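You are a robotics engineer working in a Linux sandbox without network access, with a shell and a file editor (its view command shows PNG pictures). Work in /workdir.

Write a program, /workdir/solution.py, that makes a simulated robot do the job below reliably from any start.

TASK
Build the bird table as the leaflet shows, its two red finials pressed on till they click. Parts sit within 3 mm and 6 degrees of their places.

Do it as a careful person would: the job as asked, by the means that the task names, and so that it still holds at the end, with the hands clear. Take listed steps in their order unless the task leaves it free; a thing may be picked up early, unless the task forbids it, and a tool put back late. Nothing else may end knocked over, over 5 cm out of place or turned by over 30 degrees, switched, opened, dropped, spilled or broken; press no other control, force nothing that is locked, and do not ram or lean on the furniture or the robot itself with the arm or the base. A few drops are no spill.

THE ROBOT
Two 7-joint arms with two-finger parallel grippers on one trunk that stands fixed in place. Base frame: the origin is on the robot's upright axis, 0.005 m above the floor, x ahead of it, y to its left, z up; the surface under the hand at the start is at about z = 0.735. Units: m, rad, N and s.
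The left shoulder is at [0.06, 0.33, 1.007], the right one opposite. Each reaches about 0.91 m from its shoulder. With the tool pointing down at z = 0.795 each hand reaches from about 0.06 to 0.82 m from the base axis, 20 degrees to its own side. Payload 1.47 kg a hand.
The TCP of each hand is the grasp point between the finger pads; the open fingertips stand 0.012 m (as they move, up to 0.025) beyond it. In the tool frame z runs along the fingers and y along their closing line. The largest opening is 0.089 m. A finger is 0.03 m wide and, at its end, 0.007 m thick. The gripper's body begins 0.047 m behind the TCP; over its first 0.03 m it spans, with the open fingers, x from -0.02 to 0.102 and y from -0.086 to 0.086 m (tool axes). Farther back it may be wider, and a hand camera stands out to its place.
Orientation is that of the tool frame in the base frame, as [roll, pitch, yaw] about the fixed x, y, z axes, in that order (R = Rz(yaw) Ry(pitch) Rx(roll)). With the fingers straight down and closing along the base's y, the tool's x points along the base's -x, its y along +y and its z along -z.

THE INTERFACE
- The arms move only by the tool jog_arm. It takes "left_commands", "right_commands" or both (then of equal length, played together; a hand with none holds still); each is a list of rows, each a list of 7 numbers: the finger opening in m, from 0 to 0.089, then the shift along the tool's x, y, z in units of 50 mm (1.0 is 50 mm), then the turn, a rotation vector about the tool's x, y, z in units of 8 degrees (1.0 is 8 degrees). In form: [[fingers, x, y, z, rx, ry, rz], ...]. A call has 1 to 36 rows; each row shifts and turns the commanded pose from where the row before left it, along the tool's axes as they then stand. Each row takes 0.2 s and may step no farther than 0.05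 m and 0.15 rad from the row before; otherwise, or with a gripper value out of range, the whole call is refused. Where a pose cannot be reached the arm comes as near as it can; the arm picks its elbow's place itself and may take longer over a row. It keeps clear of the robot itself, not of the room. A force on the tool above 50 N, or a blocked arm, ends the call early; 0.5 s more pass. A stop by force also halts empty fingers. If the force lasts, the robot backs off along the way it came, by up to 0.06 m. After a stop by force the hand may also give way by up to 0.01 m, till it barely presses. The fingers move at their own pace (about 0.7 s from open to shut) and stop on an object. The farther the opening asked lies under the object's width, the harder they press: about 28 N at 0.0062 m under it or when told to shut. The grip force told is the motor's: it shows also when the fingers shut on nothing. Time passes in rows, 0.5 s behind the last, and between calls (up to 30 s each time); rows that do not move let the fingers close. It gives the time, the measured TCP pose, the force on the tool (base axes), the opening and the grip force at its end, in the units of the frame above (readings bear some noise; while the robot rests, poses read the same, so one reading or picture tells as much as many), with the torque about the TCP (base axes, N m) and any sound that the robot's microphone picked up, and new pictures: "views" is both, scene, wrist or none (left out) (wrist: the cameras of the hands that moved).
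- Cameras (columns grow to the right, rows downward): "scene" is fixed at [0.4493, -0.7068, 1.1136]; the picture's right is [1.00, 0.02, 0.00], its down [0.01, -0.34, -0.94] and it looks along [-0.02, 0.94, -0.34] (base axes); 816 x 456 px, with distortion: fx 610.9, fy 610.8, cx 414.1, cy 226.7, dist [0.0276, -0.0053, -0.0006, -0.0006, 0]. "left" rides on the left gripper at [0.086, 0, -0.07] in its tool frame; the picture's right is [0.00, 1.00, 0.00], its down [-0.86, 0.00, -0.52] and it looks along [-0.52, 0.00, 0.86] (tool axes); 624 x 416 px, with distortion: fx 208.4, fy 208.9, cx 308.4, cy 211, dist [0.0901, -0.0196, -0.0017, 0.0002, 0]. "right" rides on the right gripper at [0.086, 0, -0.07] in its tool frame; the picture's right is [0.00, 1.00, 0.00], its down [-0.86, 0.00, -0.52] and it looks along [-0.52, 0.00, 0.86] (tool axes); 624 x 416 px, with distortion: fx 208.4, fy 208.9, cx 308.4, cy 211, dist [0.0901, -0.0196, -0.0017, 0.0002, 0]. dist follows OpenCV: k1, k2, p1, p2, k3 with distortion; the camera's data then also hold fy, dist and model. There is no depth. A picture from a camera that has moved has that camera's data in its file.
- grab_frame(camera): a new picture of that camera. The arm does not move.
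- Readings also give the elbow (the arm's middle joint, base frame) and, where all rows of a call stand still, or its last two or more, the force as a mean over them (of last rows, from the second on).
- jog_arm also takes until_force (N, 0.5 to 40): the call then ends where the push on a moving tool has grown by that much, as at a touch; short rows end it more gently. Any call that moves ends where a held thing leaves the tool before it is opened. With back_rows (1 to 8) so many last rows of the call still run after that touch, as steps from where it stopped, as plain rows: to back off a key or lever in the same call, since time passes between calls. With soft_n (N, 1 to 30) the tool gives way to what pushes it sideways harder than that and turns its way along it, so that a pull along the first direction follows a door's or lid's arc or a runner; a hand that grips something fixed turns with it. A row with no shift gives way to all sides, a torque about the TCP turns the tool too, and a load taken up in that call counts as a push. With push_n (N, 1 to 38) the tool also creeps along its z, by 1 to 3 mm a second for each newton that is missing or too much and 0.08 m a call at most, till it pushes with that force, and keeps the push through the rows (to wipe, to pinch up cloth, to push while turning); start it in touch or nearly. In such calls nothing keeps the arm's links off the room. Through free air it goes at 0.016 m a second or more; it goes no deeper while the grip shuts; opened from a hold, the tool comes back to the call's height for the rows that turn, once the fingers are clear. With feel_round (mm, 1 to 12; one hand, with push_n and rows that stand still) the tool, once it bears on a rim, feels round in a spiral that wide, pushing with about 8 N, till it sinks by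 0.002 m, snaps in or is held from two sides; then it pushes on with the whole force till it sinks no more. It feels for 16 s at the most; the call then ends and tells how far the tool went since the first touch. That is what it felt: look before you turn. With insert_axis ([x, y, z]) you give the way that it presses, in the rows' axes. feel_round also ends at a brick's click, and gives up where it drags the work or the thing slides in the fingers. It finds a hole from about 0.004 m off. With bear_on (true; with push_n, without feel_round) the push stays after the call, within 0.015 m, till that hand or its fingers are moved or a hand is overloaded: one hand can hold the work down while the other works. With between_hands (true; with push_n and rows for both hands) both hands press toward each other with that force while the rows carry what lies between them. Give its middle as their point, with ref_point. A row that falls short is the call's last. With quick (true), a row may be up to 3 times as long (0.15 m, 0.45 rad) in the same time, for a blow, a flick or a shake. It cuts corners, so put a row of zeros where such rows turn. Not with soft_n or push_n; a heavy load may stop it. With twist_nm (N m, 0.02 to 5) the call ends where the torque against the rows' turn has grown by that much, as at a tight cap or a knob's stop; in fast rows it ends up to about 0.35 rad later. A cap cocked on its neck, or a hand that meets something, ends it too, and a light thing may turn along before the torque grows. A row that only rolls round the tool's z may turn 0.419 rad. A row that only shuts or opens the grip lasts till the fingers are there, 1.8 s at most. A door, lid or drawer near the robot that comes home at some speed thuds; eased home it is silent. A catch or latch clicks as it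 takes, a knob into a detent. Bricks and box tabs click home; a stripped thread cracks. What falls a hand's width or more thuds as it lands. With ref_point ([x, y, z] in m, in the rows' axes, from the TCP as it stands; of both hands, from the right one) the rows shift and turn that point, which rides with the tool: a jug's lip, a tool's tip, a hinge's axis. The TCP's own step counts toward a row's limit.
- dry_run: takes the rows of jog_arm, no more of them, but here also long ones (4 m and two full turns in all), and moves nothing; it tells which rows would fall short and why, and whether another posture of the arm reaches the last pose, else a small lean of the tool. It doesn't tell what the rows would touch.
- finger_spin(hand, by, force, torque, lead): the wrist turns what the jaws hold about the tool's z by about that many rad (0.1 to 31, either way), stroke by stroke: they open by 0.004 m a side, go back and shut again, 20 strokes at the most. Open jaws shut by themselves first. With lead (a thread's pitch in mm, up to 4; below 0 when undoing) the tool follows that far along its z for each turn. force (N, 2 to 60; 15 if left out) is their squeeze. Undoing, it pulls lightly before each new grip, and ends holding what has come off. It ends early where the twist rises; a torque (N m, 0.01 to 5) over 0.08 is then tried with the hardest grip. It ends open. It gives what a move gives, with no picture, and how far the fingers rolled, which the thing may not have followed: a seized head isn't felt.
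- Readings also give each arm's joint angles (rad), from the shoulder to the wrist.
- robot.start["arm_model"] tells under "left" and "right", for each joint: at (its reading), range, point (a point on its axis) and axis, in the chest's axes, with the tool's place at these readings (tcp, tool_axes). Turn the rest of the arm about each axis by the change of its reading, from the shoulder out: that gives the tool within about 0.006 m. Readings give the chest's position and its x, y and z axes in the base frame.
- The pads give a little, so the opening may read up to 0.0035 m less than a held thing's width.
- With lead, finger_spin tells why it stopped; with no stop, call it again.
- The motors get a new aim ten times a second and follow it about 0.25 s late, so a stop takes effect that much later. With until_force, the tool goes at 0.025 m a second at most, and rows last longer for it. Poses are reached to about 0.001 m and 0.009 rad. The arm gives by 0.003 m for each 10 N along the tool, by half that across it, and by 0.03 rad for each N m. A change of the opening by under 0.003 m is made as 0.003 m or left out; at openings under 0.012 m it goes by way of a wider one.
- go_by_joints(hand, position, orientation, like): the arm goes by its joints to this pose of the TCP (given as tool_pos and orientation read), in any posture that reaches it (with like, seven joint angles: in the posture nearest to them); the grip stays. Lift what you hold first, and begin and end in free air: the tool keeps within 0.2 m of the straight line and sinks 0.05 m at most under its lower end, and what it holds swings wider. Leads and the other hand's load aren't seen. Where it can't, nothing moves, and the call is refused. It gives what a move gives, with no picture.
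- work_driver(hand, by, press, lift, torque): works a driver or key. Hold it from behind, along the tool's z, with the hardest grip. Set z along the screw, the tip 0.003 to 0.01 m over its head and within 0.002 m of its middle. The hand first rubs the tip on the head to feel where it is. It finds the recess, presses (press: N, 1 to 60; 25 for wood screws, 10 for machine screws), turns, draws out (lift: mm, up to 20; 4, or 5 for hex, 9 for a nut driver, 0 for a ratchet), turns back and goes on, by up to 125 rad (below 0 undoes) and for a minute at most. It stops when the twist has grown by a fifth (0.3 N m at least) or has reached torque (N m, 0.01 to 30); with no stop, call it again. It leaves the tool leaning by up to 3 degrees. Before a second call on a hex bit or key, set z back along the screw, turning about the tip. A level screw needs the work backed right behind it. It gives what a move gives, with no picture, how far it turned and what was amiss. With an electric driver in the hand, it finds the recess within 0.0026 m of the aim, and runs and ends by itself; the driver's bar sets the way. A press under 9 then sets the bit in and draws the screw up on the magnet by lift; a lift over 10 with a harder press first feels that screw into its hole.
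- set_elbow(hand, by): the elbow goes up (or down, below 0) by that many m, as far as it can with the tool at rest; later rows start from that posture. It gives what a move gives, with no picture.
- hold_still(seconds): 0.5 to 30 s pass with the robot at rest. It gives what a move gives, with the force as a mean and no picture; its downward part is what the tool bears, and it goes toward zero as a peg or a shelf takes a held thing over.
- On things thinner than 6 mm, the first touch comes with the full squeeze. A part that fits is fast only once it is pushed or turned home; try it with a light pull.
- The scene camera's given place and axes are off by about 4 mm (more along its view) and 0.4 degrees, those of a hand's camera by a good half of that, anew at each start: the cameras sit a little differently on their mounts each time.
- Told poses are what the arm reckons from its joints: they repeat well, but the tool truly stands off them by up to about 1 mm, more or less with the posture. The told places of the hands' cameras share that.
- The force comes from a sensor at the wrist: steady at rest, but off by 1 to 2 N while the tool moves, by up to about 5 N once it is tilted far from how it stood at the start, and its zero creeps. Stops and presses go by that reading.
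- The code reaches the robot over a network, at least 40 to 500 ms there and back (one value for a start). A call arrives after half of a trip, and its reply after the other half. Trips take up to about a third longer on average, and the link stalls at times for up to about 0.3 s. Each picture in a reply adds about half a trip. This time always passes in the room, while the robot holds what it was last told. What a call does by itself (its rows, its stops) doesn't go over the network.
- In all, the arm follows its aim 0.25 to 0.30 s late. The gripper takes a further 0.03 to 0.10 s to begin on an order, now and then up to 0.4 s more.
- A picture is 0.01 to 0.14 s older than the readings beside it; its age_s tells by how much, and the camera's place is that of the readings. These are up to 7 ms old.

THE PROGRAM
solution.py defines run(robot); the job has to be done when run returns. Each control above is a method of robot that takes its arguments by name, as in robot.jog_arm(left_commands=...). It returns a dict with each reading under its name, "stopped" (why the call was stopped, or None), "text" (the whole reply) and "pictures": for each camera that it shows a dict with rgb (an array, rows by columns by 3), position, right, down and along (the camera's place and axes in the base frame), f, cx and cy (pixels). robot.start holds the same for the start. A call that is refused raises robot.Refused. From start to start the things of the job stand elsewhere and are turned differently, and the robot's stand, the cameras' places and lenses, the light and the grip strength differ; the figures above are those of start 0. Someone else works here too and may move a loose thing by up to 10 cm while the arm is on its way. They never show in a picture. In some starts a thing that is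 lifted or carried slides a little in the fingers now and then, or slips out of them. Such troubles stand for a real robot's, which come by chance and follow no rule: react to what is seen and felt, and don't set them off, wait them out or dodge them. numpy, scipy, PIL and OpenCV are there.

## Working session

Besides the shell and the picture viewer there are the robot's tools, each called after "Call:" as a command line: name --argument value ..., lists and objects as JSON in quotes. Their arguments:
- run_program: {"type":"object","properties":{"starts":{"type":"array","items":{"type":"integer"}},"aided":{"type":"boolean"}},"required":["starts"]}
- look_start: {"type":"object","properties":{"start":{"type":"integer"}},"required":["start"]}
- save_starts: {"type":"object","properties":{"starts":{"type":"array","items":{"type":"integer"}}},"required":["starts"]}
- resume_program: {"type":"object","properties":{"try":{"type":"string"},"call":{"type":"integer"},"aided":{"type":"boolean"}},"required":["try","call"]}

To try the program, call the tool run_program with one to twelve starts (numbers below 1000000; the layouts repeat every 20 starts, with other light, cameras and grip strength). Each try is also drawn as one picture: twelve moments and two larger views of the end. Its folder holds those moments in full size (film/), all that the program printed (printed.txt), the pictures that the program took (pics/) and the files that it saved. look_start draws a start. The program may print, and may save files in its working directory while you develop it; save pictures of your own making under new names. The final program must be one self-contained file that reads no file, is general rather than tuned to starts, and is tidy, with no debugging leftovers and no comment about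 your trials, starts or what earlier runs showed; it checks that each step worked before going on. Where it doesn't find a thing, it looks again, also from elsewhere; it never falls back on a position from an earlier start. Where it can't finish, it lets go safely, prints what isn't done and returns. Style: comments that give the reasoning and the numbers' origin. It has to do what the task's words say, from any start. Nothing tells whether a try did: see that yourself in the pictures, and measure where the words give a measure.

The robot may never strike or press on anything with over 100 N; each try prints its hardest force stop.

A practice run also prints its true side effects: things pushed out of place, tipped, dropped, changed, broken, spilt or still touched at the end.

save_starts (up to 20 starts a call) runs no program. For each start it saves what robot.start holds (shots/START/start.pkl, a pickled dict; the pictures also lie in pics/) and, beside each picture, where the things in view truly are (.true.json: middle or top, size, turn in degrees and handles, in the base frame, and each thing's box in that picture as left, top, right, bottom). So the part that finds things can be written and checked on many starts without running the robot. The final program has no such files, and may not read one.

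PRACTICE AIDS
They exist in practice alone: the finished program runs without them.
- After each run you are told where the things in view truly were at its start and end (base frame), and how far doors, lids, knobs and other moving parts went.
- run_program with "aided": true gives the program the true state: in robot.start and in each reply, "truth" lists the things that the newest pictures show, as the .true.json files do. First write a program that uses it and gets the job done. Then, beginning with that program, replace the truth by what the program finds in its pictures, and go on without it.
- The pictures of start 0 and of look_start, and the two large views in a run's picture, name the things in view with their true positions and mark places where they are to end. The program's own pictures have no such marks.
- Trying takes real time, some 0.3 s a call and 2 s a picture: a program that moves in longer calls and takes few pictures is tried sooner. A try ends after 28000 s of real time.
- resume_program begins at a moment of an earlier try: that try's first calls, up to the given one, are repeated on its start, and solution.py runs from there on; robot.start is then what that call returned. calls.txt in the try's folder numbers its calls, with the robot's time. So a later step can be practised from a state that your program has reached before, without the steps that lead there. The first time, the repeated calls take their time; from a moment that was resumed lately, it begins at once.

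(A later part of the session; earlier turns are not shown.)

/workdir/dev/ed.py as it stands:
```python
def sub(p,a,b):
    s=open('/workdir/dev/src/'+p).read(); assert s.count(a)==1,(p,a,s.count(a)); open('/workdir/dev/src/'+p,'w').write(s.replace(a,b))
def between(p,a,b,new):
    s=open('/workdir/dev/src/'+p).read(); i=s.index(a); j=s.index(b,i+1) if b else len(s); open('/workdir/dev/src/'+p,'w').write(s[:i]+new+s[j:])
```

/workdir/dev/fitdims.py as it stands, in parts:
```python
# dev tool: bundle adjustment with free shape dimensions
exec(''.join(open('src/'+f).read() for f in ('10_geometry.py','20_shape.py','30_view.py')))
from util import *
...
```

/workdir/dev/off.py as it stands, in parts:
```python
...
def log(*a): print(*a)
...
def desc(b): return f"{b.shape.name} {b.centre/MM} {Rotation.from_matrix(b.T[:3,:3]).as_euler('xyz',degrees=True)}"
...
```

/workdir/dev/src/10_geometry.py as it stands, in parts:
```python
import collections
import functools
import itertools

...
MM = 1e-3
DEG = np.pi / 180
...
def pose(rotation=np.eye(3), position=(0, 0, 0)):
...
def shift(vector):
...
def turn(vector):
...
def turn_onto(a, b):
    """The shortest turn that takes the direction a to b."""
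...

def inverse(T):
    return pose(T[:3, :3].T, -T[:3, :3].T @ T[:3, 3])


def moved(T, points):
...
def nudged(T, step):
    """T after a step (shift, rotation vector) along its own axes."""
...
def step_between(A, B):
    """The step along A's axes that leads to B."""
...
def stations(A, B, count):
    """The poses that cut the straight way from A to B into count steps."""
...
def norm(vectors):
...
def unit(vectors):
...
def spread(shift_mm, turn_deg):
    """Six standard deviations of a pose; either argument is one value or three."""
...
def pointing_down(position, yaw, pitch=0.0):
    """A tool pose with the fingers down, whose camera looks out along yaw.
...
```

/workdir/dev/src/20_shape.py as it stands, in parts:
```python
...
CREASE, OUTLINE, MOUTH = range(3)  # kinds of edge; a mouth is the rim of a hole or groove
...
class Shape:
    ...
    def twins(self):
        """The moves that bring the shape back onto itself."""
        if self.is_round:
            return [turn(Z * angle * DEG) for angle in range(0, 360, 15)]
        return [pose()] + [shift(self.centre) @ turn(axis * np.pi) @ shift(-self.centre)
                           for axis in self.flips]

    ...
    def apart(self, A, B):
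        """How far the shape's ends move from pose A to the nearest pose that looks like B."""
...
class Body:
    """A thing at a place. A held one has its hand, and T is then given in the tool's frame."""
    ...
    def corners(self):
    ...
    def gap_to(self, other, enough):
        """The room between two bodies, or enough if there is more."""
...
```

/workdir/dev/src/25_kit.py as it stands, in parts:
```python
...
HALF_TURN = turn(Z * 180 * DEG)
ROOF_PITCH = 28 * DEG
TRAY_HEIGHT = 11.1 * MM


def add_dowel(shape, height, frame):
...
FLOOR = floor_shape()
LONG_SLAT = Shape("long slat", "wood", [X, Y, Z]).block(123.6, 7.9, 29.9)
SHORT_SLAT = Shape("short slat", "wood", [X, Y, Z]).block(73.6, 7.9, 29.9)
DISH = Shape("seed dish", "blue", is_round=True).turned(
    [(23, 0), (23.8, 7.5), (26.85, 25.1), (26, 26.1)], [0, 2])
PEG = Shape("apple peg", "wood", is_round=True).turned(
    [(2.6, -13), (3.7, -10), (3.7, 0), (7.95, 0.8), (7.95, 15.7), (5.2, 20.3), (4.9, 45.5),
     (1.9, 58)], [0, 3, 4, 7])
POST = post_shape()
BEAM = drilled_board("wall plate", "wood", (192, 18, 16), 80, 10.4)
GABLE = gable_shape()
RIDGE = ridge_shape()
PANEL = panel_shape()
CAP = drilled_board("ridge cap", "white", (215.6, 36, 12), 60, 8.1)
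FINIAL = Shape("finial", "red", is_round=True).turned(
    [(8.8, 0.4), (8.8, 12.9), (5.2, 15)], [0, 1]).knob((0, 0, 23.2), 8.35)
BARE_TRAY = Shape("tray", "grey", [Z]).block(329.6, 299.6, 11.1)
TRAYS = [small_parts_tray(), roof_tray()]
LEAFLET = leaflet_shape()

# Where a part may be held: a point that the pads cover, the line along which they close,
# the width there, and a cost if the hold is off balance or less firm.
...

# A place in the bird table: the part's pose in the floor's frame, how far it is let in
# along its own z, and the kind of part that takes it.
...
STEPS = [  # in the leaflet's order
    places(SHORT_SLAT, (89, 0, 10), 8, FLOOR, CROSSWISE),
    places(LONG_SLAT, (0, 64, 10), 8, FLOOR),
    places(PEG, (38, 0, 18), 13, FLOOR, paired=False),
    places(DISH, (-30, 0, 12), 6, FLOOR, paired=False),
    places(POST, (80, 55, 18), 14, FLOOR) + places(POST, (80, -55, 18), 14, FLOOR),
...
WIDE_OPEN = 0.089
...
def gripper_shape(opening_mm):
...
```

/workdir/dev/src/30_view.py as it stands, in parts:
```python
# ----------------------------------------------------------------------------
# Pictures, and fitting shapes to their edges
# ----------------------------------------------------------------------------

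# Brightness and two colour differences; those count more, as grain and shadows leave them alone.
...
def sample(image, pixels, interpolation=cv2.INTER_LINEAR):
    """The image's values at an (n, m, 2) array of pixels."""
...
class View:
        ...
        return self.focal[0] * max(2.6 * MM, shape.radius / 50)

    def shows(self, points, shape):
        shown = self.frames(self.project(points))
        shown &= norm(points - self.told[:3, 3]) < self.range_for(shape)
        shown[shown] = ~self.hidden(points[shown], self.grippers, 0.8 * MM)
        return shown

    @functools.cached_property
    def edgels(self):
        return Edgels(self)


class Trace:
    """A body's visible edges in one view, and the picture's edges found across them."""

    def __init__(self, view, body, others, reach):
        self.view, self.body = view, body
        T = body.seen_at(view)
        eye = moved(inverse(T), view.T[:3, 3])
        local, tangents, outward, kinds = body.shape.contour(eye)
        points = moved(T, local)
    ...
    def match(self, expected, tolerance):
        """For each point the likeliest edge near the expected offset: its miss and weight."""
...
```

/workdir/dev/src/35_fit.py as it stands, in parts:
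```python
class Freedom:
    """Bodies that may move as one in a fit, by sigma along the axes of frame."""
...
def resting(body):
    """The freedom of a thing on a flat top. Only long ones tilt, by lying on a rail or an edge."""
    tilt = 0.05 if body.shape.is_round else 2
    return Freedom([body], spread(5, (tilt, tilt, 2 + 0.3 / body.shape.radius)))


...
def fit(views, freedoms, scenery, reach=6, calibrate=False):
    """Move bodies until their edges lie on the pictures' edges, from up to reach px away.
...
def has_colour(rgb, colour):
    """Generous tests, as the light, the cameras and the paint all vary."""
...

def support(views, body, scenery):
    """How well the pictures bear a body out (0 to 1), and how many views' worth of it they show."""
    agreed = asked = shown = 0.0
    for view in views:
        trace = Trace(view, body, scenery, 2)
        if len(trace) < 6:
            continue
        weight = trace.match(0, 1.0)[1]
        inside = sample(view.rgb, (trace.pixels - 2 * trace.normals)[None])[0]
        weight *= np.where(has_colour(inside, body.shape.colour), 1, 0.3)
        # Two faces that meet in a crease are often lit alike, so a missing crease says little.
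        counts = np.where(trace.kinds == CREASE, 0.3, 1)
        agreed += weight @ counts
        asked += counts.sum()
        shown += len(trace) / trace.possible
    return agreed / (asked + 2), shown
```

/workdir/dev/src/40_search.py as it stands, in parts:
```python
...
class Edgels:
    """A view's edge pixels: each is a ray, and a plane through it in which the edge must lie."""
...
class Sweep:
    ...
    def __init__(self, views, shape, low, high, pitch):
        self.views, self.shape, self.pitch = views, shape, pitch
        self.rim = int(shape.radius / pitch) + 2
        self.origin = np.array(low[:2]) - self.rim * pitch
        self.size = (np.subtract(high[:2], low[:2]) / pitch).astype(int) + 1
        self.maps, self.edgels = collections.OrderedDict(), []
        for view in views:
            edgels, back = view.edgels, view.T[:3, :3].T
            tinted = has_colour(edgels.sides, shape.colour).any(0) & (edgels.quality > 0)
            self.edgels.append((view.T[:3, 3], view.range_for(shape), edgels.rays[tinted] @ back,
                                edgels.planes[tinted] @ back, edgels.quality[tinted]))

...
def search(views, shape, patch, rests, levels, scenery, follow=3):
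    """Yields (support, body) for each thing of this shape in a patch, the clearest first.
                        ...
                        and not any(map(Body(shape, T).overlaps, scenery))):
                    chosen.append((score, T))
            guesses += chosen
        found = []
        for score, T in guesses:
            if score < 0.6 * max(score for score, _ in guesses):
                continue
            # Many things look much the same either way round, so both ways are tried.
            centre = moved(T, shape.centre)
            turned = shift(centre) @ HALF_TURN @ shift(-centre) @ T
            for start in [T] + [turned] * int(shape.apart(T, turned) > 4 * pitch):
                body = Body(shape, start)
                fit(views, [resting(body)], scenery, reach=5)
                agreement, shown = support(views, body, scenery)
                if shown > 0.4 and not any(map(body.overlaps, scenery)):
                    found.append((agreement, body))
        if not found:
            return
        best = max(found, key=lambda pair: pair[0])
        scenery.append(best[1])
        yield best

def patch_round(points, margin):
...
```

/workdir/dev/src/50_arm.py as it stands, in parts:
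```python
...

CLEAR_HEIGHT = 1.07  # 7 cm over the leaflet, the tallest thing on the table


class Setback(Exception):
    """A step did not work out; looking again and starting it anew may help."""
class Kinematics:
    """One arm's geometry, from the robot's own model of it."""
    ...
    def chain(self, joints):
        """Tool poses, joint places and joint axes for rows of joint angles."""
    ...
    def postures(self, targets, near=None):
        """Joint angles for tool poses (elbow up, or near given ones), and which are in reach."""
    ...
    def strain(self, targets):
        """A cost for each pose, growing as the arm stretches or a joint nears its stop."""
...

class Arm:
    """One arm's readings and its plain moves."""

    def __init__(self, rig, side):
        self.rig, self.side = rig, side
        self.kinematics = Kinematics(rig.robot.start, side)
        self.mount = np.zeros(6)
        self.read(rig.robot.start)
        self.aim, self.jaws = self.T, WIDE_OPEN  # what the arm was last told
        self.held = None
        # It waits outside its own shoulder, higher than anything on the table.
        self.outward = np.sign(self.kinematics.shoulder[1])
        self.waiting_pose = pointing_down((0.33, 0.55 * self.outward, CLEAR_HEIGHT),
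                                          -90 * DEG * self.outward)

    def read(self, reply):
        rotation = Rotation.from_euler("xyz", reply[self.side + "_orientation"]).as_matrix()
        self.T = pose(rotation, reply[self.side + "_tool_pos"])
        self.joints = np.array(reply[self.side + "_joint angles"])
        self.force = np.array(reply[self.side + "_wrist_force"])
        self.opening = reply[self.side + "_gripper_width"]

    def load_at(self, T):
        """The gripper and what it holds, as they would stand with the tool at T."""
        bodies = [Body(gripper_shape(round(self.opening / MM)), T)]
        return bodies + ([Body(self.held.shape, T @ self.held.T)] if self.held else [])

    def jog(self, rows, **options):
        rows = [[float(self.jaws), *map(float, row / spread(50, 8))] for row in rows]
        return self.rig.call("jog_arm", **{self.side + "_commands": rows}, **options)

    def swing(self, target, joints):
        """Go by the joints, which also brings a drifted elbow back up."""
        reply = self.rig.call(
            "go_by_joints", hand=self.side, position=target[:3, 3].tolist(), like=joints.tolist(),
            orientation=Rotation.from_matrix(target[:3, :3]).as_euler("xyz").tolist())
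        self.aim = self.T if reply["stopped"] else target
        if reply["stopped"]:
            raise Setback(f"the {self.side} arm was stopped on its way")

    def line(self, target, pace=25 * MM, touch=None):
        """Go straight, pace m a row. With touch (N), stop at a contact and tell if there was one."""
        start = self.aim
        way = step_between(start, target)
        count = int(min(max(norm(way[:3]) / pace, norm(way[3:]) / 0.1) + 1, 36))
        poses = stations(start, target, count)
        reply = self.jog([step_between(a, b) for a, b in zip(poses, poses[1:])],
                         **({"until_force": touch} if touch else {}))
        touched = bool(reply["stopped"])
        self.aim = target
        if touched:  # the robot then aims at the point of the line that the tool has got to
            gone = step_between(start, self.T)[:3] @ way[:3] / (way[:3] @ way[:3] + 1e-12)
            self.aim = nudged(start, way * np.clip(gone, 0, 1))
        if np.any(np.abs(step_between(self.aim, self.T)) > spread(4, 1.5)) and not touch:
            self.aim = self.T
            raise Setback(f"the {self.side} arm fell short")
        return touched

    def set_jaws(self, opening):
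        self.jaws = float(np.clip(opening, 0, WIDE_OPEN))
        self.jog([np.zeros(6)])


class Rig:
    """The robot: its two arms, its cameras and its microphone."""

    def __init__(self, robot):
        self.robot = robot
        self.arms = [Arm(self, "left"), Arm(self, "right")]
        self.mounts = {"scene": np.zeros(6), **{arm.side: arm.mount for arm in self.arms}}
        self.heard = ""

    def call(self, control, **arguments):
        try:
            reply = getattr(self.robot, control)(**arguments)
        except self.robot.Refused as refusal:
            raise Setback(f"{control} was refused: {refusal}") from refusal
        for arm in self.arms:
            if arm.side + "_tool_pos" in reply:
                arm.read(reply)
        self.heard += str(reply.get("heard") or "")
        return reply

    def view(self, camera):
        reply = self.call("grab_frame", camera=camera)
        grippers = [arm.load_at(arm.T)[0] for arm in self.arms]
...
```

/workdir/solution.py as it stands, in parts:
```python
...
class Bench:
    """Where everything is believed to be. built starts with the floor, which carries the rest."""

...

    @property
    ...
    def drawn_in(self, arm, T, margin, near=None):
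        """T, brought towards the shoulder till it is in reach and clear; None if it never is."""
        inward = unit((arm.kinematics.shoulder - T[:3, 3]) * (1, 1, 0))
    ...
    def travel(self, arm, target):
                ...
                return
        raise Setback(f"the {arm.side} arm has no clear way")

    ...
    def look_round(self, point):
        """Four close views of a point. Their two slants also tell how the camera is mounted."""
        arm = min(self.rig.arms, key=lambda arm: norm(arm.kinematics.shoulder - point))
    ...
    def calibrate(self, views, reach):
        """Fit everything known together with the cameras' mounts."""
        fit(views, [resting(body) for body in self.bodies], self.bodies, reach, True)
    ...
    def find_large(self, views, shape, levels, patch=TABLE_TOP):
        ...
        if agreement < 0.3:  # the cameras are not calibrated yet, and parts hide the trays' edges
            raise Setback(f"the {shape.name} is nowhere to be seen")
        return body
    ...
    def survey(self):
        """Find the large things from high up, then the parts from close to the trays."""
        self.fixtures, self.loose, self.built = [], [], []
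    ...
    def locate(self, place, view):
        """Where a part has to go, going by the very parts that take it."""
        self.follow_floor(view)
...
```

View /workdir/tmp/a.png

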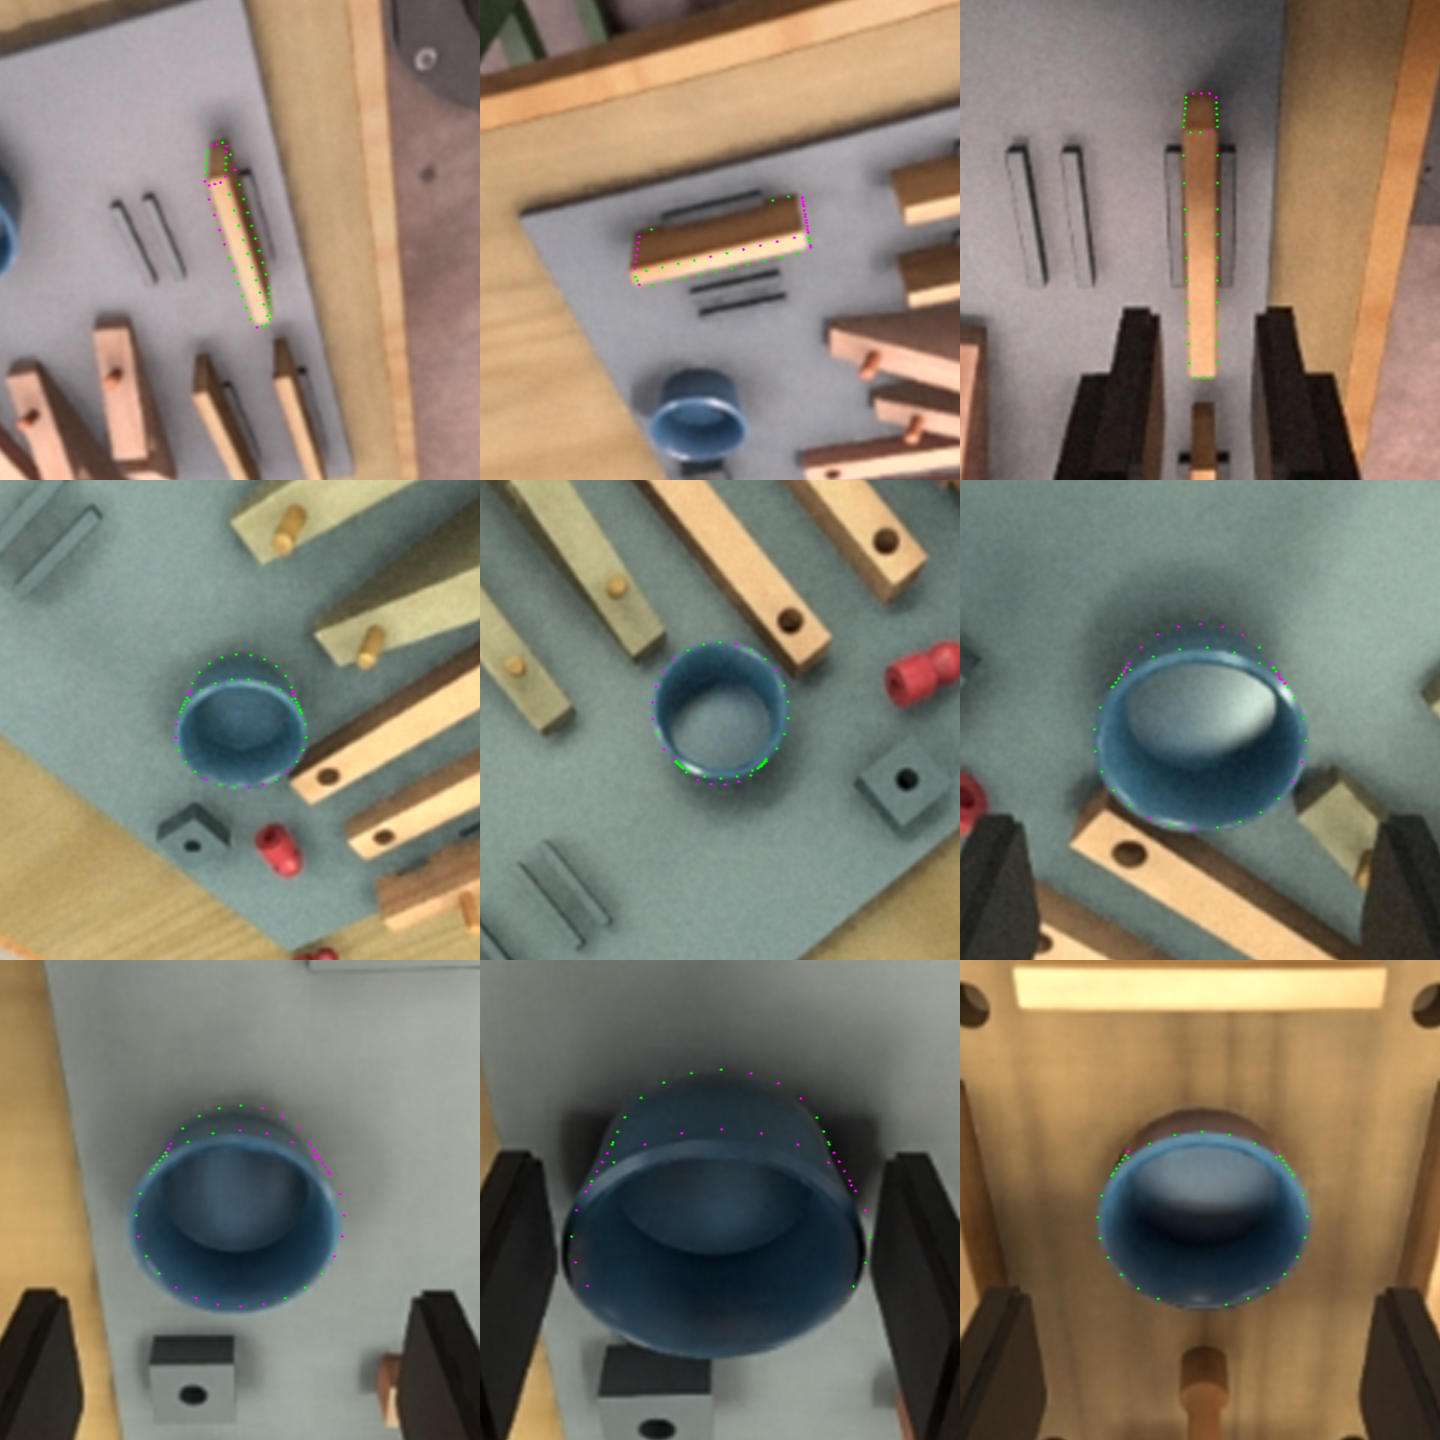

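```bash
cd /workdir/dev; cp -r src src_v1; python - <<'E'
from ed import *
sub('10_geometry.py',"import collections\nimport functools","import collections\nimport copy\nimport functools")
sub('10_geometry.py','''def inverse(T):''','''def turn_about(point, vector):
    return shift(point) @ turn(vector) @ shift(np.negative(point))


def inverse(T):''')
sub('20_shape.py','''        return [pose()] + [shift(self.centre) @ turn(axis * np.pi) @ shift(-self.centre)
                           for axis in self.flips]''','''        return [pose()] + [turn_about(self.centre, axis * np.pi) for axis in self.flips]''')
between('25_kit.py','# Where a part may be held','# A place in the bird table','''
def holds_along(spots, y, z, axis, width):
    """Holds at spots along a bar, and at their mirror images. Off the middle it pivots sooner."""
    return [((x, y, z), axis, width, abs(x) / 30) for x in sorted({*spots, *np.negative(spots)})]


# Where a part may be held: a point that the pads cover, the line along which they close,
# the width there, and a cost. The holds along z are for parts that lie on their side.
HOLDS = {
    LONG_SLAT: holds_along((0, 45), 0, 24, Y, 7.9) + holds_along((0, 45), 2, 15, Z, 29.9),
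    SHORT_SLAT: holds_along((0, 25), 0, 24, Y, 7.9) + holds_along((0, 25), 2, 15, Z, 29.9),
    BEAM: holds_along((0, 45, 80), 0, 10.5, Y, 18) + holds_along((0, 45, 80), 3, 8, Z, 16),
    GABLE: (holds_along((0,), 0, 22, Y, 18) + holds_along((40,), 0, 14, Y, 18)
            + holds_along((0,), 4, 21.5, Z, 43) + holds_along((0,), 4, 21.5, -Z, 43)),
    RIDGE: (holds_along((0, 40, 90), 0, 22, Y, 14)
            + holds_along((0, 35), 3, 15, Z, 30) + holds_along((0, 35), 3, 15, -Z, 30)),
    PANEL: holds_along((0, 56), 0, 15.3, X, 13.6) + holds_along((0, 56), 0, 15.3, -X, 13.6),
    CAP: holds_along((0, 40, 85), 0, 7.3, Y, 36) + holds_along((0, 45), 12, 6, Z, 12),
    DISH: [((0, 0, 23), Y, 53.6, 0), ((0, 0, 8), Y, 50.5, 9)],  # the second when upside down
    PEG: [((0, 0, 11), Y, 16, 0), ((0, 0, 38), Y, 9.9, 1)],
    POST: [((0, 0, 80), Y, 20, 0), ((0, 0, 104), Y, 10, 2), ((0, 0, 10), Y, 20, 3)],
    FINIAL: [((0, 0, 7.5), Y, 17.8, 0), ((0, 0, 23), Y, 16.8, 2)],
}
CANNOT_STAND = (PEG, POST)  # their tenons are too narrow a foot

''')
sub('25_kit.py',"]\n\n\n# ------","]\nPLACES = [place for step in STEPS for place in step]\n\n\n# ------")
between('30_view.py','    @functools.cached_property\n    def edgels','class Trace','''    def without(self, bodies, cover=()):
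        """A copy with the edges of known bodies rubbed out, so that nothing else borrows them."""
        kept = np.ones(self.rgb.shape[:2], np.uint8)
        for body in bodies:
            trace = Trace(self, body, [*bodies, *cover], 0)
            if len(trace):
                # Along an edge the points lie up to 11 mm apart.
                stroke = trace.normals[:, ::-1] * (1, -1) * norm(trace.gain)[:, None] * 5 * MM
                ends = np.stack([trace.pixels - stroke, trace.pixels + stroke], 1)
                cv2.polylines(kept, np.rint(ends).astype(np.int32), False, 0, 2)
        plain = copy.copy(self)
        plain.dx, plain.dy = self.dx * kept[..., None], self.dy * kept[..., None]
        return plain


''')
sub('35_fit.py','''    """The freedom of a thing on a flat top. Only long ones tilt, by lying on a rail or an edge."""
    tilt = 0.05 if body.shape.is_round else 2''','''    """The freedom of a thing at rest. Only long ones tilt, by lying on a rail or an edge."""
    tilt = 0.05 if body.shape.is_round and abs(body.T[2, 2]) > 0.999 else 2''')
between('35_fit.py','def support(','    return agreed','''def support(views, bodies, scenery):
    """How well the pictures bear bodies out (0 to 1), and how many whole views of one they hold."""
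    agreed = asked = shown = 0.0
    for view, body in itertools.product(views, bodies):
        trace = Trace(view, body, scenery, 2)
        if len(trace) < 6:
            continue
        weight = trace.match(0, 1.0)[1]
        inside = sample(view.rgb, (trace.pixels - 2 * trace.normals)[None])[0]
        weight *= np.where(has_colour(inside, body.shape.colour), 1, 0.3)
        # Two faces that meet in a crease are often lit alike, so a missing crease says little.
        counts = np.where(trace.kinds == CREASE, 0.3, 1)
        agreed += weight @ counts
        asked += counts.sum()
        shown += len(trace) / trace.possible
''')
sub('40_search.py',"edgels, back = view.edgels, view.T[:3, :3].T","edgels, back = Edgels(view), view.T[:3, :3].T")
sub('40_search.py',"support(views, body, scenery)","support(views, [body], scenery)")
sub('40_search.py','''            centre = moved(T, shape.centre)
            turned = shift(centre) @ HALF_TURN @ shift(-centre) @ T
''','''            turned = turn_about(moved(T, shape.centre), Z * np.pi) @ T
''')
between('50_arm.py','class Arm:','class Rig:','''class Arm:
    """One arm's readings and its plain moves."""

    def __init__(self, rig, side):
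        self.rig, self.side = rig, side
        self.kinematics = Kinematics(rig.robot.start, side)
        self.mount = np.zeros(6)
        self.read(rig.robot.start)
        self.aim, self.jaws = self.T, WIDE_OPEN  # what the arm was last told
        self.held = self.carry = None            # its load, and the plan by which it took it
        # It waits outside its own shoulder, higher than anything on the table.
        self.outward = np.sign(self.kinematics.shoulder[1])
        self.waiting_pose = pointing_down((0.33, 0.55 * self.outward, CLEAR_HEIGHT),
                                          -90 * DEG * self.outward)

    def read(self, reply):
        rotation = Rotation.from_euler("xyz", reply[self.side + "_orientation"]).as_matrix()
        self.T = pose(rotation, reply[self.side + "_tool_pos"])
        self.joints = np.array(reply[self.side + "_joint angles"])
        self.force = np.array(reply[self.side + "_wrist_force"])  # dev
        self.opening = reply[self.side + "_gripper_width"]

    def load_at(self, T):
        """The gripper and what it holds, as they would stand with the tool at T."""
        bodies = [Body(gripper_shape(round(self.opening / MM)), T)]
        return bodies + ([Body(self.held.shape, T @ self.held.T)] if self.held else [])

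    def grips(self, width):
        return -3.5 * MM < self.opening - width < 2.5 * MM  # the pads give by up to 3.5 mm

    def check(self, amiss):
        """Raise if a move went wrong. The robot then aims at where the tool stands."""
        if amiss:
            self.aim = self.T
        if self.held and self.opening < self.jaws + 1.5 * MM:
            raise Setback(f"the {self.held.shape.name} slipped out of the fingers")
        if amiss:
            raise Setback(f"the {self.side} arm fell short")

    def swing(self, target, joints, halvings=2):
        """Go by the joints, which also brings a drifted elbow back up."""
        try:
            reply = self.rig.call(
                "go_by_joints", hand=self.side, position=target[:3, 3].tolist(),
                orientation=Rotation.from_matrix(target[:3, :3]).as_euler("xyz").tolist(),
                like=joints.tolist())
        except Setback:  # the robot refuses wide arcs; half an arc bulges a quarter as much
            if not halvings:
                raise
            halfway = (self.joints + joints) / 2
            self.swing(self.kinematics.chain(halfway[None])[0][0], halfway, halvings - 1)
            self.swing(target, joints, halvings - 1)
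        else:
            self.aim = target
            self.check(reply["stopped"])

    def jog(self, steps, **options):
        rows = [[self.jaws, *map(float, step / spread(50, 8))] for step in steps]
        return self.rig.call("jog_arm", **{self.side + "_commands": rows}, **options)

    def follow(self, poses):
        reply = self.jog([step_between(a, b) for a, b in zip([self.aim] + poses, poses)])
        self.aim = poses[-1]
        self.check(reply["stopped"] or "out of reach" in reply["text"]
                   or np.any(np.abs(step_between(self.aim, self.T)) > spread(6, 2)))

    def steps_to(self, target, pace):
        way = step_between(self.aim, target)
        count = int(min(max(norm(way[:3]) / pace, norm(way[3:]) / 0.1) + 1, MOST_ROWS))
        return stations(self.aim, target, count)[1:]

    def line(self, target, pace=25 * MM):
        """Go straight, pace m a row."""
        self.follow(self.steps_to(target, pace))

    def feel(self, target, pace, force):
        """Go straight till the push has grown by force (N), and tell whether it has."""
        start, poses = self.aim, self.steps_to(target, pace)
        reply = self.jog([step_between(a, b) for a, b in zip([start] + poses, poses)],
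                         until_force=force)
        self.aim = target
        if reply["stopped"]:  # the robot then aims at the point of the line next to the tool
            way = step_between(start, target)
            gone = step_between(start, self.T)[:3] @ way[:3] / (way[:3] @ way[:3] + 1e-12)
            self.aim = nudged(start, way * gone)
        self.check("out of reach" in reply["text"])
        return bool(reply["stopped"])

    def set_jaws(self, opening):
        opening = float(np.clip(opening, 0, WIDE_OPEN))
        if opening != self.jaws:
            self.jaws = opening
            self.jog([np.zeros(6)])


''')
sub('50_arm.py',"CLEAR_HEIGHT = 1.07  # 7 cm over the leaflet, the tallest thing on the table\n","CLEAR_HEIGHT = 1.07  # 7 cm over the leaflet, the tallest thing on the table\nMOST_ROWS = 36       # that one call of jog_arm takes\n")
E
cat > src/60_bench.py <<'E'
# ----------------------------------------------------------------------------
# The bench: what is on it, and moving about over it
# ----------------------------------------------------------------------------

TABLE_TOP = ((0.2, -0.7), (1.1, 0.95))  # all that the hands reach, and the leaflet behind it
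CONVINCING = 0.45                       # support: real things get 0.5 to 0.9, chance under 0.4
REFUTED = 0.28                          # what is left to a thing that is not there


class Bench:
    """Where everything is believed to be. built starts with the floor, which carries the rest."""

    def __init__(self, rig):
        self.rig = rig
        self.fixtures, self.loose, self.built = [], [], []
        self.table = 0.735  # as stated, until it has been measured

    @property
    def bodies(self):
        return self.fixtures + self.loose + self.built

    @property
    def scenery(self):
        return self.bodies + [arm.held for arm in self.rig.arms if arm.held]

    def goal(self, place):
        return self.built[0].T @ place.T

    def occupant(self, place, bodies):
        """The part that sits in a place, a little closer than the 3 mm allowed, or None."""
        goal = Body(place.shape, self.goal(place))
        leeway = CATCH if place.shape is FINIAL else 0
        return next((body for body in bodies if body.shape is place.shape
                     and norm(body.centre - goal.centre) < 2.3 * MM + leeway
                     and body.shape.apart(body.T, goal.T) < 4.5 * MM + leeway), None)

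    def mates(self, place):
        """The built parts that take the part of this place."""
        goal = Body(place.shape, self.goal(place))
        return [body for body in self.built
                if body.shape is place.mate and body.gap_to(goal, 2 * MM) < 2 * MM]

    def lacking(self, shape):
        """How many parts of this shape are unaccounted for."""
        return (sum(place.shape is shape for place in PLACES)
                - sum(body.shape is shape for body in self.scenery))

    def clearance(self, body, enough, bodies=None):
        gaps = [body.gap_to(other, enough) for other in (self.bodies if bodies is None else bodies)]
        return min([enough, body.corners[:, 2].min() - self.table] + gaps)

    # -- moving ---------------------------------------------------------------

    def is_clear(self, arm, poses, margin):
        other = self.rig.other(arm)
        obstacles = self.bodies + other.load_at(other.T)
        return all(self.clearance(body, margin, obstacles) >= margin
                   for T in poses for body in arm.load_at(T))

    def drawn_in(self, arm, T, margin, near=None):
        """T, brought towards the shoulder till it is in reach and clear; None if it never is."""
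        inward = unit((arm.kinematics.shoulder - T[:3, 3]) * (1, 1, 0))
        poses = np.array([shift(inward * way) @ T for way in np.arange(0, 0.25, 0.015)])
        joints, good = arm.kinematics.postures(poses, near)
        return next(((T, q) for T, q in zip(poses[good], joints[good])
                     if self.is_clear(arm, [T], margin)), None)

    def make_way_for(self, arm):
        other = self.rig.other(arm)
        if not other.held:
            self.park(other)

    def park(self, arm):
        if not np.allclose(arm.aim, arm.waiting_pose):
            self.cross(arm, arm.waiting_pose)

    def travel(self, arm, target):
        self.make_way_for(arm)
        self.cross(arm, target)

    def cross(self, arm, target):
        """Go up, across and down to target, no higher than the things on the way demand."""
        rises = (0, 0.025, 0.05, 0.08, 0.12, 0.16, 0.21, 0.27, 0.34)
        # A hand that stopped in touch with something has no clear way up, but must take it.
        for leaving, rise in itertools.product((3 * MM, -5 * MM), rises):
            height = min(arm.aim[2, 3], target[2, 3]) + rise
            ends = [self.drawn_in(arm, shift(Z * max(height - T[2, 3], 0)) @ T, 18 * MM, near)
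                    for T, near in ((arm.aim, arm.joints), (target, None))]
            if not all(ends):
                continue
            (up, first), (over, last) = ends
            if (self.is_clear(arm, arm.kinematics.chain(np.linspace(first, last, 30))[0], 17 * MM)
                    and self.is_clear(arm, stations(arm.aim, up, 6)[1:], leaving)
                    and self.is_clear(arm, stations(target, over, 6)[1:], 2 * MM)):
                if not np.allclose(up, arm.aim):
                    arm.line(up)
                arm.swing(over, last)
                if not np.allclose(over, target):
                    arm.line(target)
                return
        raise Setback(f"the {arm.side} arm has no clear way")

    # -- looking --------------------------------------------------------------

    def look_from(self, arm, poses):
        """Yields a view from each of the tool poses, or from as near as the arm gets."""
        self.make_way_for(arm)
        for T in poses:
            stand = self.drawn_in(arm, T, 35 * MM)  # room for the fingers to open out of the view
            if stand:
                self.cross(arm, stand[0])
                if not arm.held:
                    arm.set_jaws(WIDE_OPEN)
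                yield self.rig.view(arm.side)

    def look_round(self, point, skew=0):
        """Four close views of a point. Their two slants also tell how the camera is mounted."""
        arm = min(self.rig.arms, key=lambda a: (not a.held, norm(a.kinematics.shoulder - point)))
        bearing = arm.kinematics.bearing(point) + skew
        return list(self.look_from(arm, [
            pointing_down(point, bearing - yaw * DEG * arm.outward, pitch * DEG) @ shift(-0.21 * Z)
            for yaw, pitch in [(135, 35), (45, -15), (-45, -15), (-135, 35)]]))

    def calibrate(self, views, reach):
        """Fit everything known together with the cameras' mounts."""
        fit(views, [resting(body) for body in self.bodies], self.bodies, reach, True)
        self.table = np.mean([body.T[2, 3] for body in self.built[:1] + self.fixtures[:2]])

    def find_large(self, views, shape, levels, patch=TABLE_TOP):
        found = search(views, shape, patch, [pose()], levels, self.bodies, 6)
        agreement, body = next(found, (0, None))
        log("found", round(agreement, 2), body and desc(body))  # dev
        if agreement < REFUTED:  # the cameras are not calibrated yet, so little is asked
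            raise Setback(f"the {shape.name} is nowhere to be seen")
        return body

    def ways_to_lie(self, shape, effort):
        """Turns and heights to search: as laid out (0), on any face (1), leaning or on top (2)."""
        levels = self.table + np.array([0, TRAY_HEIGHT, TRAY_HEIGHT + 6 * MM])  # rails, floor
        if effort == 0:
            return [(shape.rests[:2 if shape is FINIAL else 1], levels)]
        if effort == 1:
            return [(shape.rests, levels)]
        tops = np.unique(np.round([body.corners[:, 2].max() for body in self.loose + self.built], 2))
        leaning = [turn(axis * angle * DEG) @ rest for rest in shape.rests[:3]
                   for axis in (X, Y) for angle in (-36, -18, 18, 36)]
        return [(shape.rests[:3], tops), (leaning, levels[:2])]

    def find_parts(self, views, patch, effort):
        """Search for all that is lacking. Large parts first: small outlines fit within theirs."""
        for shape in sorted(HOLDS, key=lambda shape: -shape.radius):
            for rests, levels in self.ways_to_lie(shape, effort):
                if not self.lacking(shape):
                    break
                plain = [view.without(self.scenery) for view in views]
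                found = search(plain, shape, patch, rests, levels, self.bodies)
                for agreement, body in itertools.islice(found, self.lacking(shape)):
                    log("found", effort, round(agreement, 2), desc(body))  # dev
                    if agreement > CONVINCING - 0.05:  # some of its own edges are rubbed out too
                        self.loose.append(body)

    def survey(self, skew):
        """Find the large things from high up, then the parts from close to the trays."""
        self.fixtures, self.loose, self.built = [], [], []
        wide = [self.rig.view(camera) for camera in self.rig.mounts]
        for arm, spots in zip(self.rig.arms, [(0.25, 0.55), (0.0, -0.25)]):
            yaw = skew - 90 * DEG * arm.outward
            wide += self.look_from(
                arm, [pointing_down((0.52, y, CLEAR_HEIGHT), yaw, 10 * DEG) for y in spots])
        self.built.append(self.find_large(wide, FLOOR, self.table + np.arange(-8, 17, 8) * MM))
        self.calibrate(wide, 4)
        behind = ((self.built[0].centre[0] + 0.15, TABLE_TOP[0][1]), TABLE_TOP[1])
        for shape, patch in ((BARE_TRAY, TABLE_TOP), (BARE_TRAY, TABLE_TOP), (LEAFLET, behind)):
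            self.fixtures.append(self.find_large(wide, shape, [self.table], patch))
        trays = sorted(self.fixtures[:2], key=lambda tray: tray.centre[1])
        close = [view for tray in trays for view in self.look_round(tray.centre, skew)]
        self.calibrate(wide + close, 8)
        for effort in (0, 0, 1):  # the parts found sharpen the calibration, and that the search
            self.find_parts(wide[:1] + close, patch_round([t.centre for t in trays], 0.28), effort)
            self.calibrate(wide + close, 3)
        self.fixtures[:2] = [
            max((Body(shape, tray.T @ twin) for shape in TRAYS for twin in BARE_TRAY.twins),
                key=lambda body: support(close, [body], self.loose)[0]) for tray in trays]
        log("table", self.table, {k: m / spread(1, 1) for k, m in self.rig.mounts.items()})  # dev
        log("supports", np.array([support(close, [body], self.bodies)[0] for body in self.loose]))  # dev

    # -- keeping up to date ---------------------------------------------------

    def follow_floor(self, views):
        """Refine the place of all that is built, and tell whether it is still about there."""
        freedom = Freedom(self.built, spread((3, 3, 0.1), (0.03, 0.03, 2)))
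        fit(views, [freedom], self.scenery, 6)
        agreement, shown = support(views, self.built, self.scenery)
        log("  floor", freedom.step / spread(1, 1), round(agreement, 2), round(shown, 1))  # dev
        return agreement > CONVINCING - 0.05 or shown < 0.3

    def find_floor(self):
        """Look for the floor round its last place, and move all that is built along with it."""
        floor, others = self.built[0], self.fixtures + self.loose
        views = self.look_round(floor.centre + Z * 0.03)
        found = next(search(views, FLOOR, patch_round(floor.centre, 0.15), [pose()], [self.table],
                            others, 6), (0, floor))[1]
        log("FLOOR SEARCH", desc(found))  # dev
        # Its middle may be hidden, and its outline alone is the same either way round.
        options = [[Body(body.shape, T @ inverse(floor.T) @ body.T) for body in self.built]
                   for T in (floor.T, found.T, found.T @ HALF_TURN)]
        self.built = max(options, key=lambda built: support(views, built, built + others)[0])
        self.follow_floor(views)

    def review(self, point, skew, effort):
        """Look round a point, forget what is not there, and search for what is lacking."""
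        views = self.look_round(np.r_[point[:2], self.table + 0.02], skew)
        if not self.follow_floor(views):
            self.find_floor()
        for body in self.loose + self.built[1:]:
            trial, others = Body(body.shape, body.T), [b for b in self.scenery if b is not body]
            fit(views, [resting(trial)], others, 4)
            agreement, shown = support(views, [trial], others)
            if shown > 1.2 and agreement < 0.5: log("  review", round(agreement, 2), round(shown, 1), desc(body))  # dev
            if shown < 1.2:
                continue
            if body in self.built:
                if agreement < REFUTED - 0.05:
                    self.built.remove(body)
            elif agreement < CONVINCING - 0.05:
                self.loose.remove(body)
            else:
                body.T = trial.T
        for depth in range(1, effort + 1):
            self.find_parts(views, patch_round(point, 0.22), depth)

    def hunt(self, shape, near, skew):
        """Find the parts of a shape that are lacking: round a point, then all over the table."""
        spots = [np.array([x, y, 0]) for x in (0.38, 0.66) for y in np.arange(-0.4, 0.7, 0.26)]
        for spot in [near] + sorted(spots, key=lambda spot: norm((spot - near)[:2])):
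            if not self.lacking(shape):
                break
            self.review(spot, skew, 2 if norm((spot - near)[:2]) < 0.25 else 1)

    def confirm(self, views, part):
        """Refine a part's place before the fingers close on it, and check that it is there."""
        # Two views on the way down give its height, on which the arms differ by a millimetre or so.
        tilt = 0.05 if part.shape.is_round else 0.3
        height = 0.1 if len(views) == 1 else 0.7
        others = [body for body in self.bodies if body is not part]
        before = part.centre  # dev
        fit(views, [Freedom([part], spread((2, 2, height), (tilt, tilt, 3)))], others, 5)
        agreement = support(views, [part], others)[0]
        # A long part that was slid along itself still fits fairly, so look for a better fit.
        rest, level = turn_onto(part.T[2, :3], Z), part.corners[:, 2].min()
        better, rival = next(search(views[-1:], part.shape, patch_round(part.centre, 0.11), [rest],
                                    [level], others), (0, part))
        log("  confirm", round(agreement, 2), (part.centre - before) / MM, "rival", round(better, 2), round(part.shape.apart(part.T, rival.T) / MM))  # dev
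        if agreement < REFUTED or (better > max(support(views[-1:], [part], others)[0], CONVINCING)
                                   + 0.05 and part.shape.apart(part.T, rival.T) > 7 * MM):
            if part in self.loose:
                self.loose.remove(part)
            raise Setback(f"a {part.shape.name} has been moved")

    def locate(self, place, views):
        """Where a part has to go, going by the very parts that take it."""
        goal, mates = Body(place.shape, self.goal(place)), self.mates(place)
        copies = [Body(mate.shape, mate.T) for mate in mates]
        freedom = Freedom(copies, spread((1, 1, 0.3), (0.1, 0.1, 0.5)), shift(goal.centre))
        fit(views, [freedom], copies + [body for body in self.scenery if body not in mates], 3)
        log("  mates", len(mates), freedom.step / spread(1, 1))  # dev
        return copies[0].T @ inverse(mates[0].T) @ goal.T

    def inspect(self, arm, place):
        """See how a part that was just let go sits: from where the hand is, and from the side."""
        centre = moved(self.goal(place), place.shape.centre)
        yaw = np.arctan2(arm.T[0, 1], -arm.T[1, 1])
        sides = np.array([pointing_down(centre, yaw + angle * DEG, -10 * DEG) @ shift(-0.13 * Z)
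                          for angle in (90, -90, 50, -50, 130, -130)])
        sides = sides[np.argsort(arm.kinematics.strain(sides), kind="stable")]
        views = [self.rig.view(arm.side), *itertools.islice(self.look_from(arm, sides), 1)]
        self.follow_floor(views)
        # It may be seated, stand on the rim, or have only one end in.
        goal, tilt = self.goal(place), place.depth / place.shape.radius / 2
        tilts = [turn_about(place.shape.centre, axis * tilt)
                 for axis in [Y, -Y] + [X, -X] * (place.shape is DISH)]
        starts = [(0.08, pose()), (0, shift(Z * place.depth))]
        starts += [(0, shift(Z * place.depth / 2) @ T) for T in [pose()] + tilts]
        options = []
        for benefit, T in starts:
            body = Body(place.shape, goal @ T)
            fit(views, [Freedom([body], spread(1, 0.7))], self.bodies, 4)
            options.append((support(views, [body], self.bodies)[0] + benefit, body))
        agreement, body = max(options, key=lambda option: option[0])
        log("  SITS", place.shape.name, np.array([a for a, _ in options]), round(place.shape.apart(body.T, goal) / MM, 1), (moved(inverse(goal), body.centre) - body.shape.centre) / MM)  # dev
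        if agreement < REFUTED + 0.05:
            raise Setback(f"the {place.shape.name} did not stay in its place")
        self.loose.append(body)


E
python - <<'E'
from ed import *
sub('50_arm.py','''    def call(self, control''','''    def other(self, arm):
        return self.arms[arm is self.arms[0]]

    def call(self, control''')
sub('25_kit.py',"TRAY_HEIGHT = 11.1 * MM\n","TRAY_HEIGHT = 11.1 * MM\nCATCH = 3 * MM                 # a finial stands so high on its catch till it is pressed\n")
E
python - <<'E'
import sys; sys.argv=['']
from off import *
for s in HOLDS: print(s.name,[r[2,:3].round(2).tolist() for r in s.rests])
E
grep -E "press|TAPS finial|push" ../runs/012_start63/log.txt | tail -8;  grep -h -E "press|TAPS finial" ../runs/0*/log.txt | head -20
```

```text
long slat [[0.0, 0.0, 1.0], [-0.0, 1.0, 0.0], [1.0, -0.0, 0.0]]
short slat [[0.0, 0.0, 1.0], [-0.0, 1.0, 0.0], [1.0, -0.0, 0.0]]
wall plate [[0.0, 0.0, 1.0], [-0.0, 1.0, 0.0], [1.0, -0.0, 0.0]]
gable [[0.0, 0.0, 1.0], [-0.0, -1.0, 0.0], [-0.0, -0.0, -1.0]]
ridge beam [[0.0, 0.0, 1.0], [-0.0, 1.0, -0.0], [-0.0, -0.0, -1.0], [-1.0, -0.0, 0.0]]
roof panel [[0.0, 0.0, 1.0], [-0.0, -0.0, -1.0], [-0.0, 1.0, -0.03]]
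ridge cap [[0.0, 0.0, 1.0], [-0.0, 1.0, 0.0], [1.0, -0.0, 0.0]]
seed dish [[0.0, 0.0, 1.0], [-0.0, -0.0, -1.0], [0.7, -0.7, 0.15]]
apple peg [[0.0, 0.0, 1.0], [-0.98, 0.16, -0.1], [-0.0, -0.0, -1.0]]
post [[0.0, 0.0, 1.0], [-0.99, 0.11, -0.0], [-0.0, -0.0, -1.0]]
finial [[0.0, 0.0, 1.0], [-0.99, -0.13, -0.07], [-0.0, -0.0, -1.0]]
[496]   TAPS finial 1 -6.3
[503]   press 0 3 -30.5 [-0.3  0.6  0.6] 
[504]   press 0 10 -30.2 [-0.3  0.7  0.7] 
[505]   press 0 16 -30.2 [-0.4  0.6  0.6] 
[506]   press 0 22 -30.2 [-0.4  0.7  0.7] 
[507]   press 0 28 -30.2 [-0.4  0.6  0.5] 
[508]   press 0 34 -30.2 [-0.3  0.6  0.5] 
[509]   press 0 40 -30.2 [-0.4  0.6  0.5] 
[605]   press 0 5 -1.2162286486184781 [0.4 0.  0.8] 
[606]   press 0 10 -1.2162286486184781 [ 0.  -0.2  1.5] 
[607]   press 0 15 -2.416228648618457 [0.4 0.1 1.5] 
[608]   press 0 20 -2.316228648618468 [0.  0.  1.1] 
[609]   press 0 30 -2.916228648618402 [-4.1  2.2 26.3] 
[610]   press 0 38 -2.916228648618402 [-4.1  2.2 26.4] 
[605]   press 0 5 -2.8805429961912266 [-0.2  0.1 -0.5] 
[606]   press 0 10 -2.7805429961912376 [-0.6  0.  -0.1] 
[607]   press 0 15 -4.080542996191205 [-0.3 -0.3 -0.7] 
[608]   press 0 20 -3.9805429961912164 [-0.3 -0.1 -0.5] 
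[609]   press 0 30 -4.480542996191272 [-6.2  3.1 27.1] 
[610]   press 0 38 -4.580542996191261 [-6.   2.9 27.2] 
[496]   TAPS finial 1 -6.3
[503]   press 0 3 -30.5 [-0.3  0.6  0.6] 
[504]   press 0 10 -30.2 [-0.3  0.7  0.7] 
[505]   press 0 16 -30.2 [-0.4  0.6  0.6] 
[506]   press 0 22 -30.2 [-0.4  0.7  0.7] 
[507]   press 0 28 -30.2 [-0.4  0.6  0.5] 
[508]   press 0 34 -30.2 [-0.3  0.6  0.5] 
[509]   press 0 40 -30.2 [-0.4  0.6  0.5] 
```

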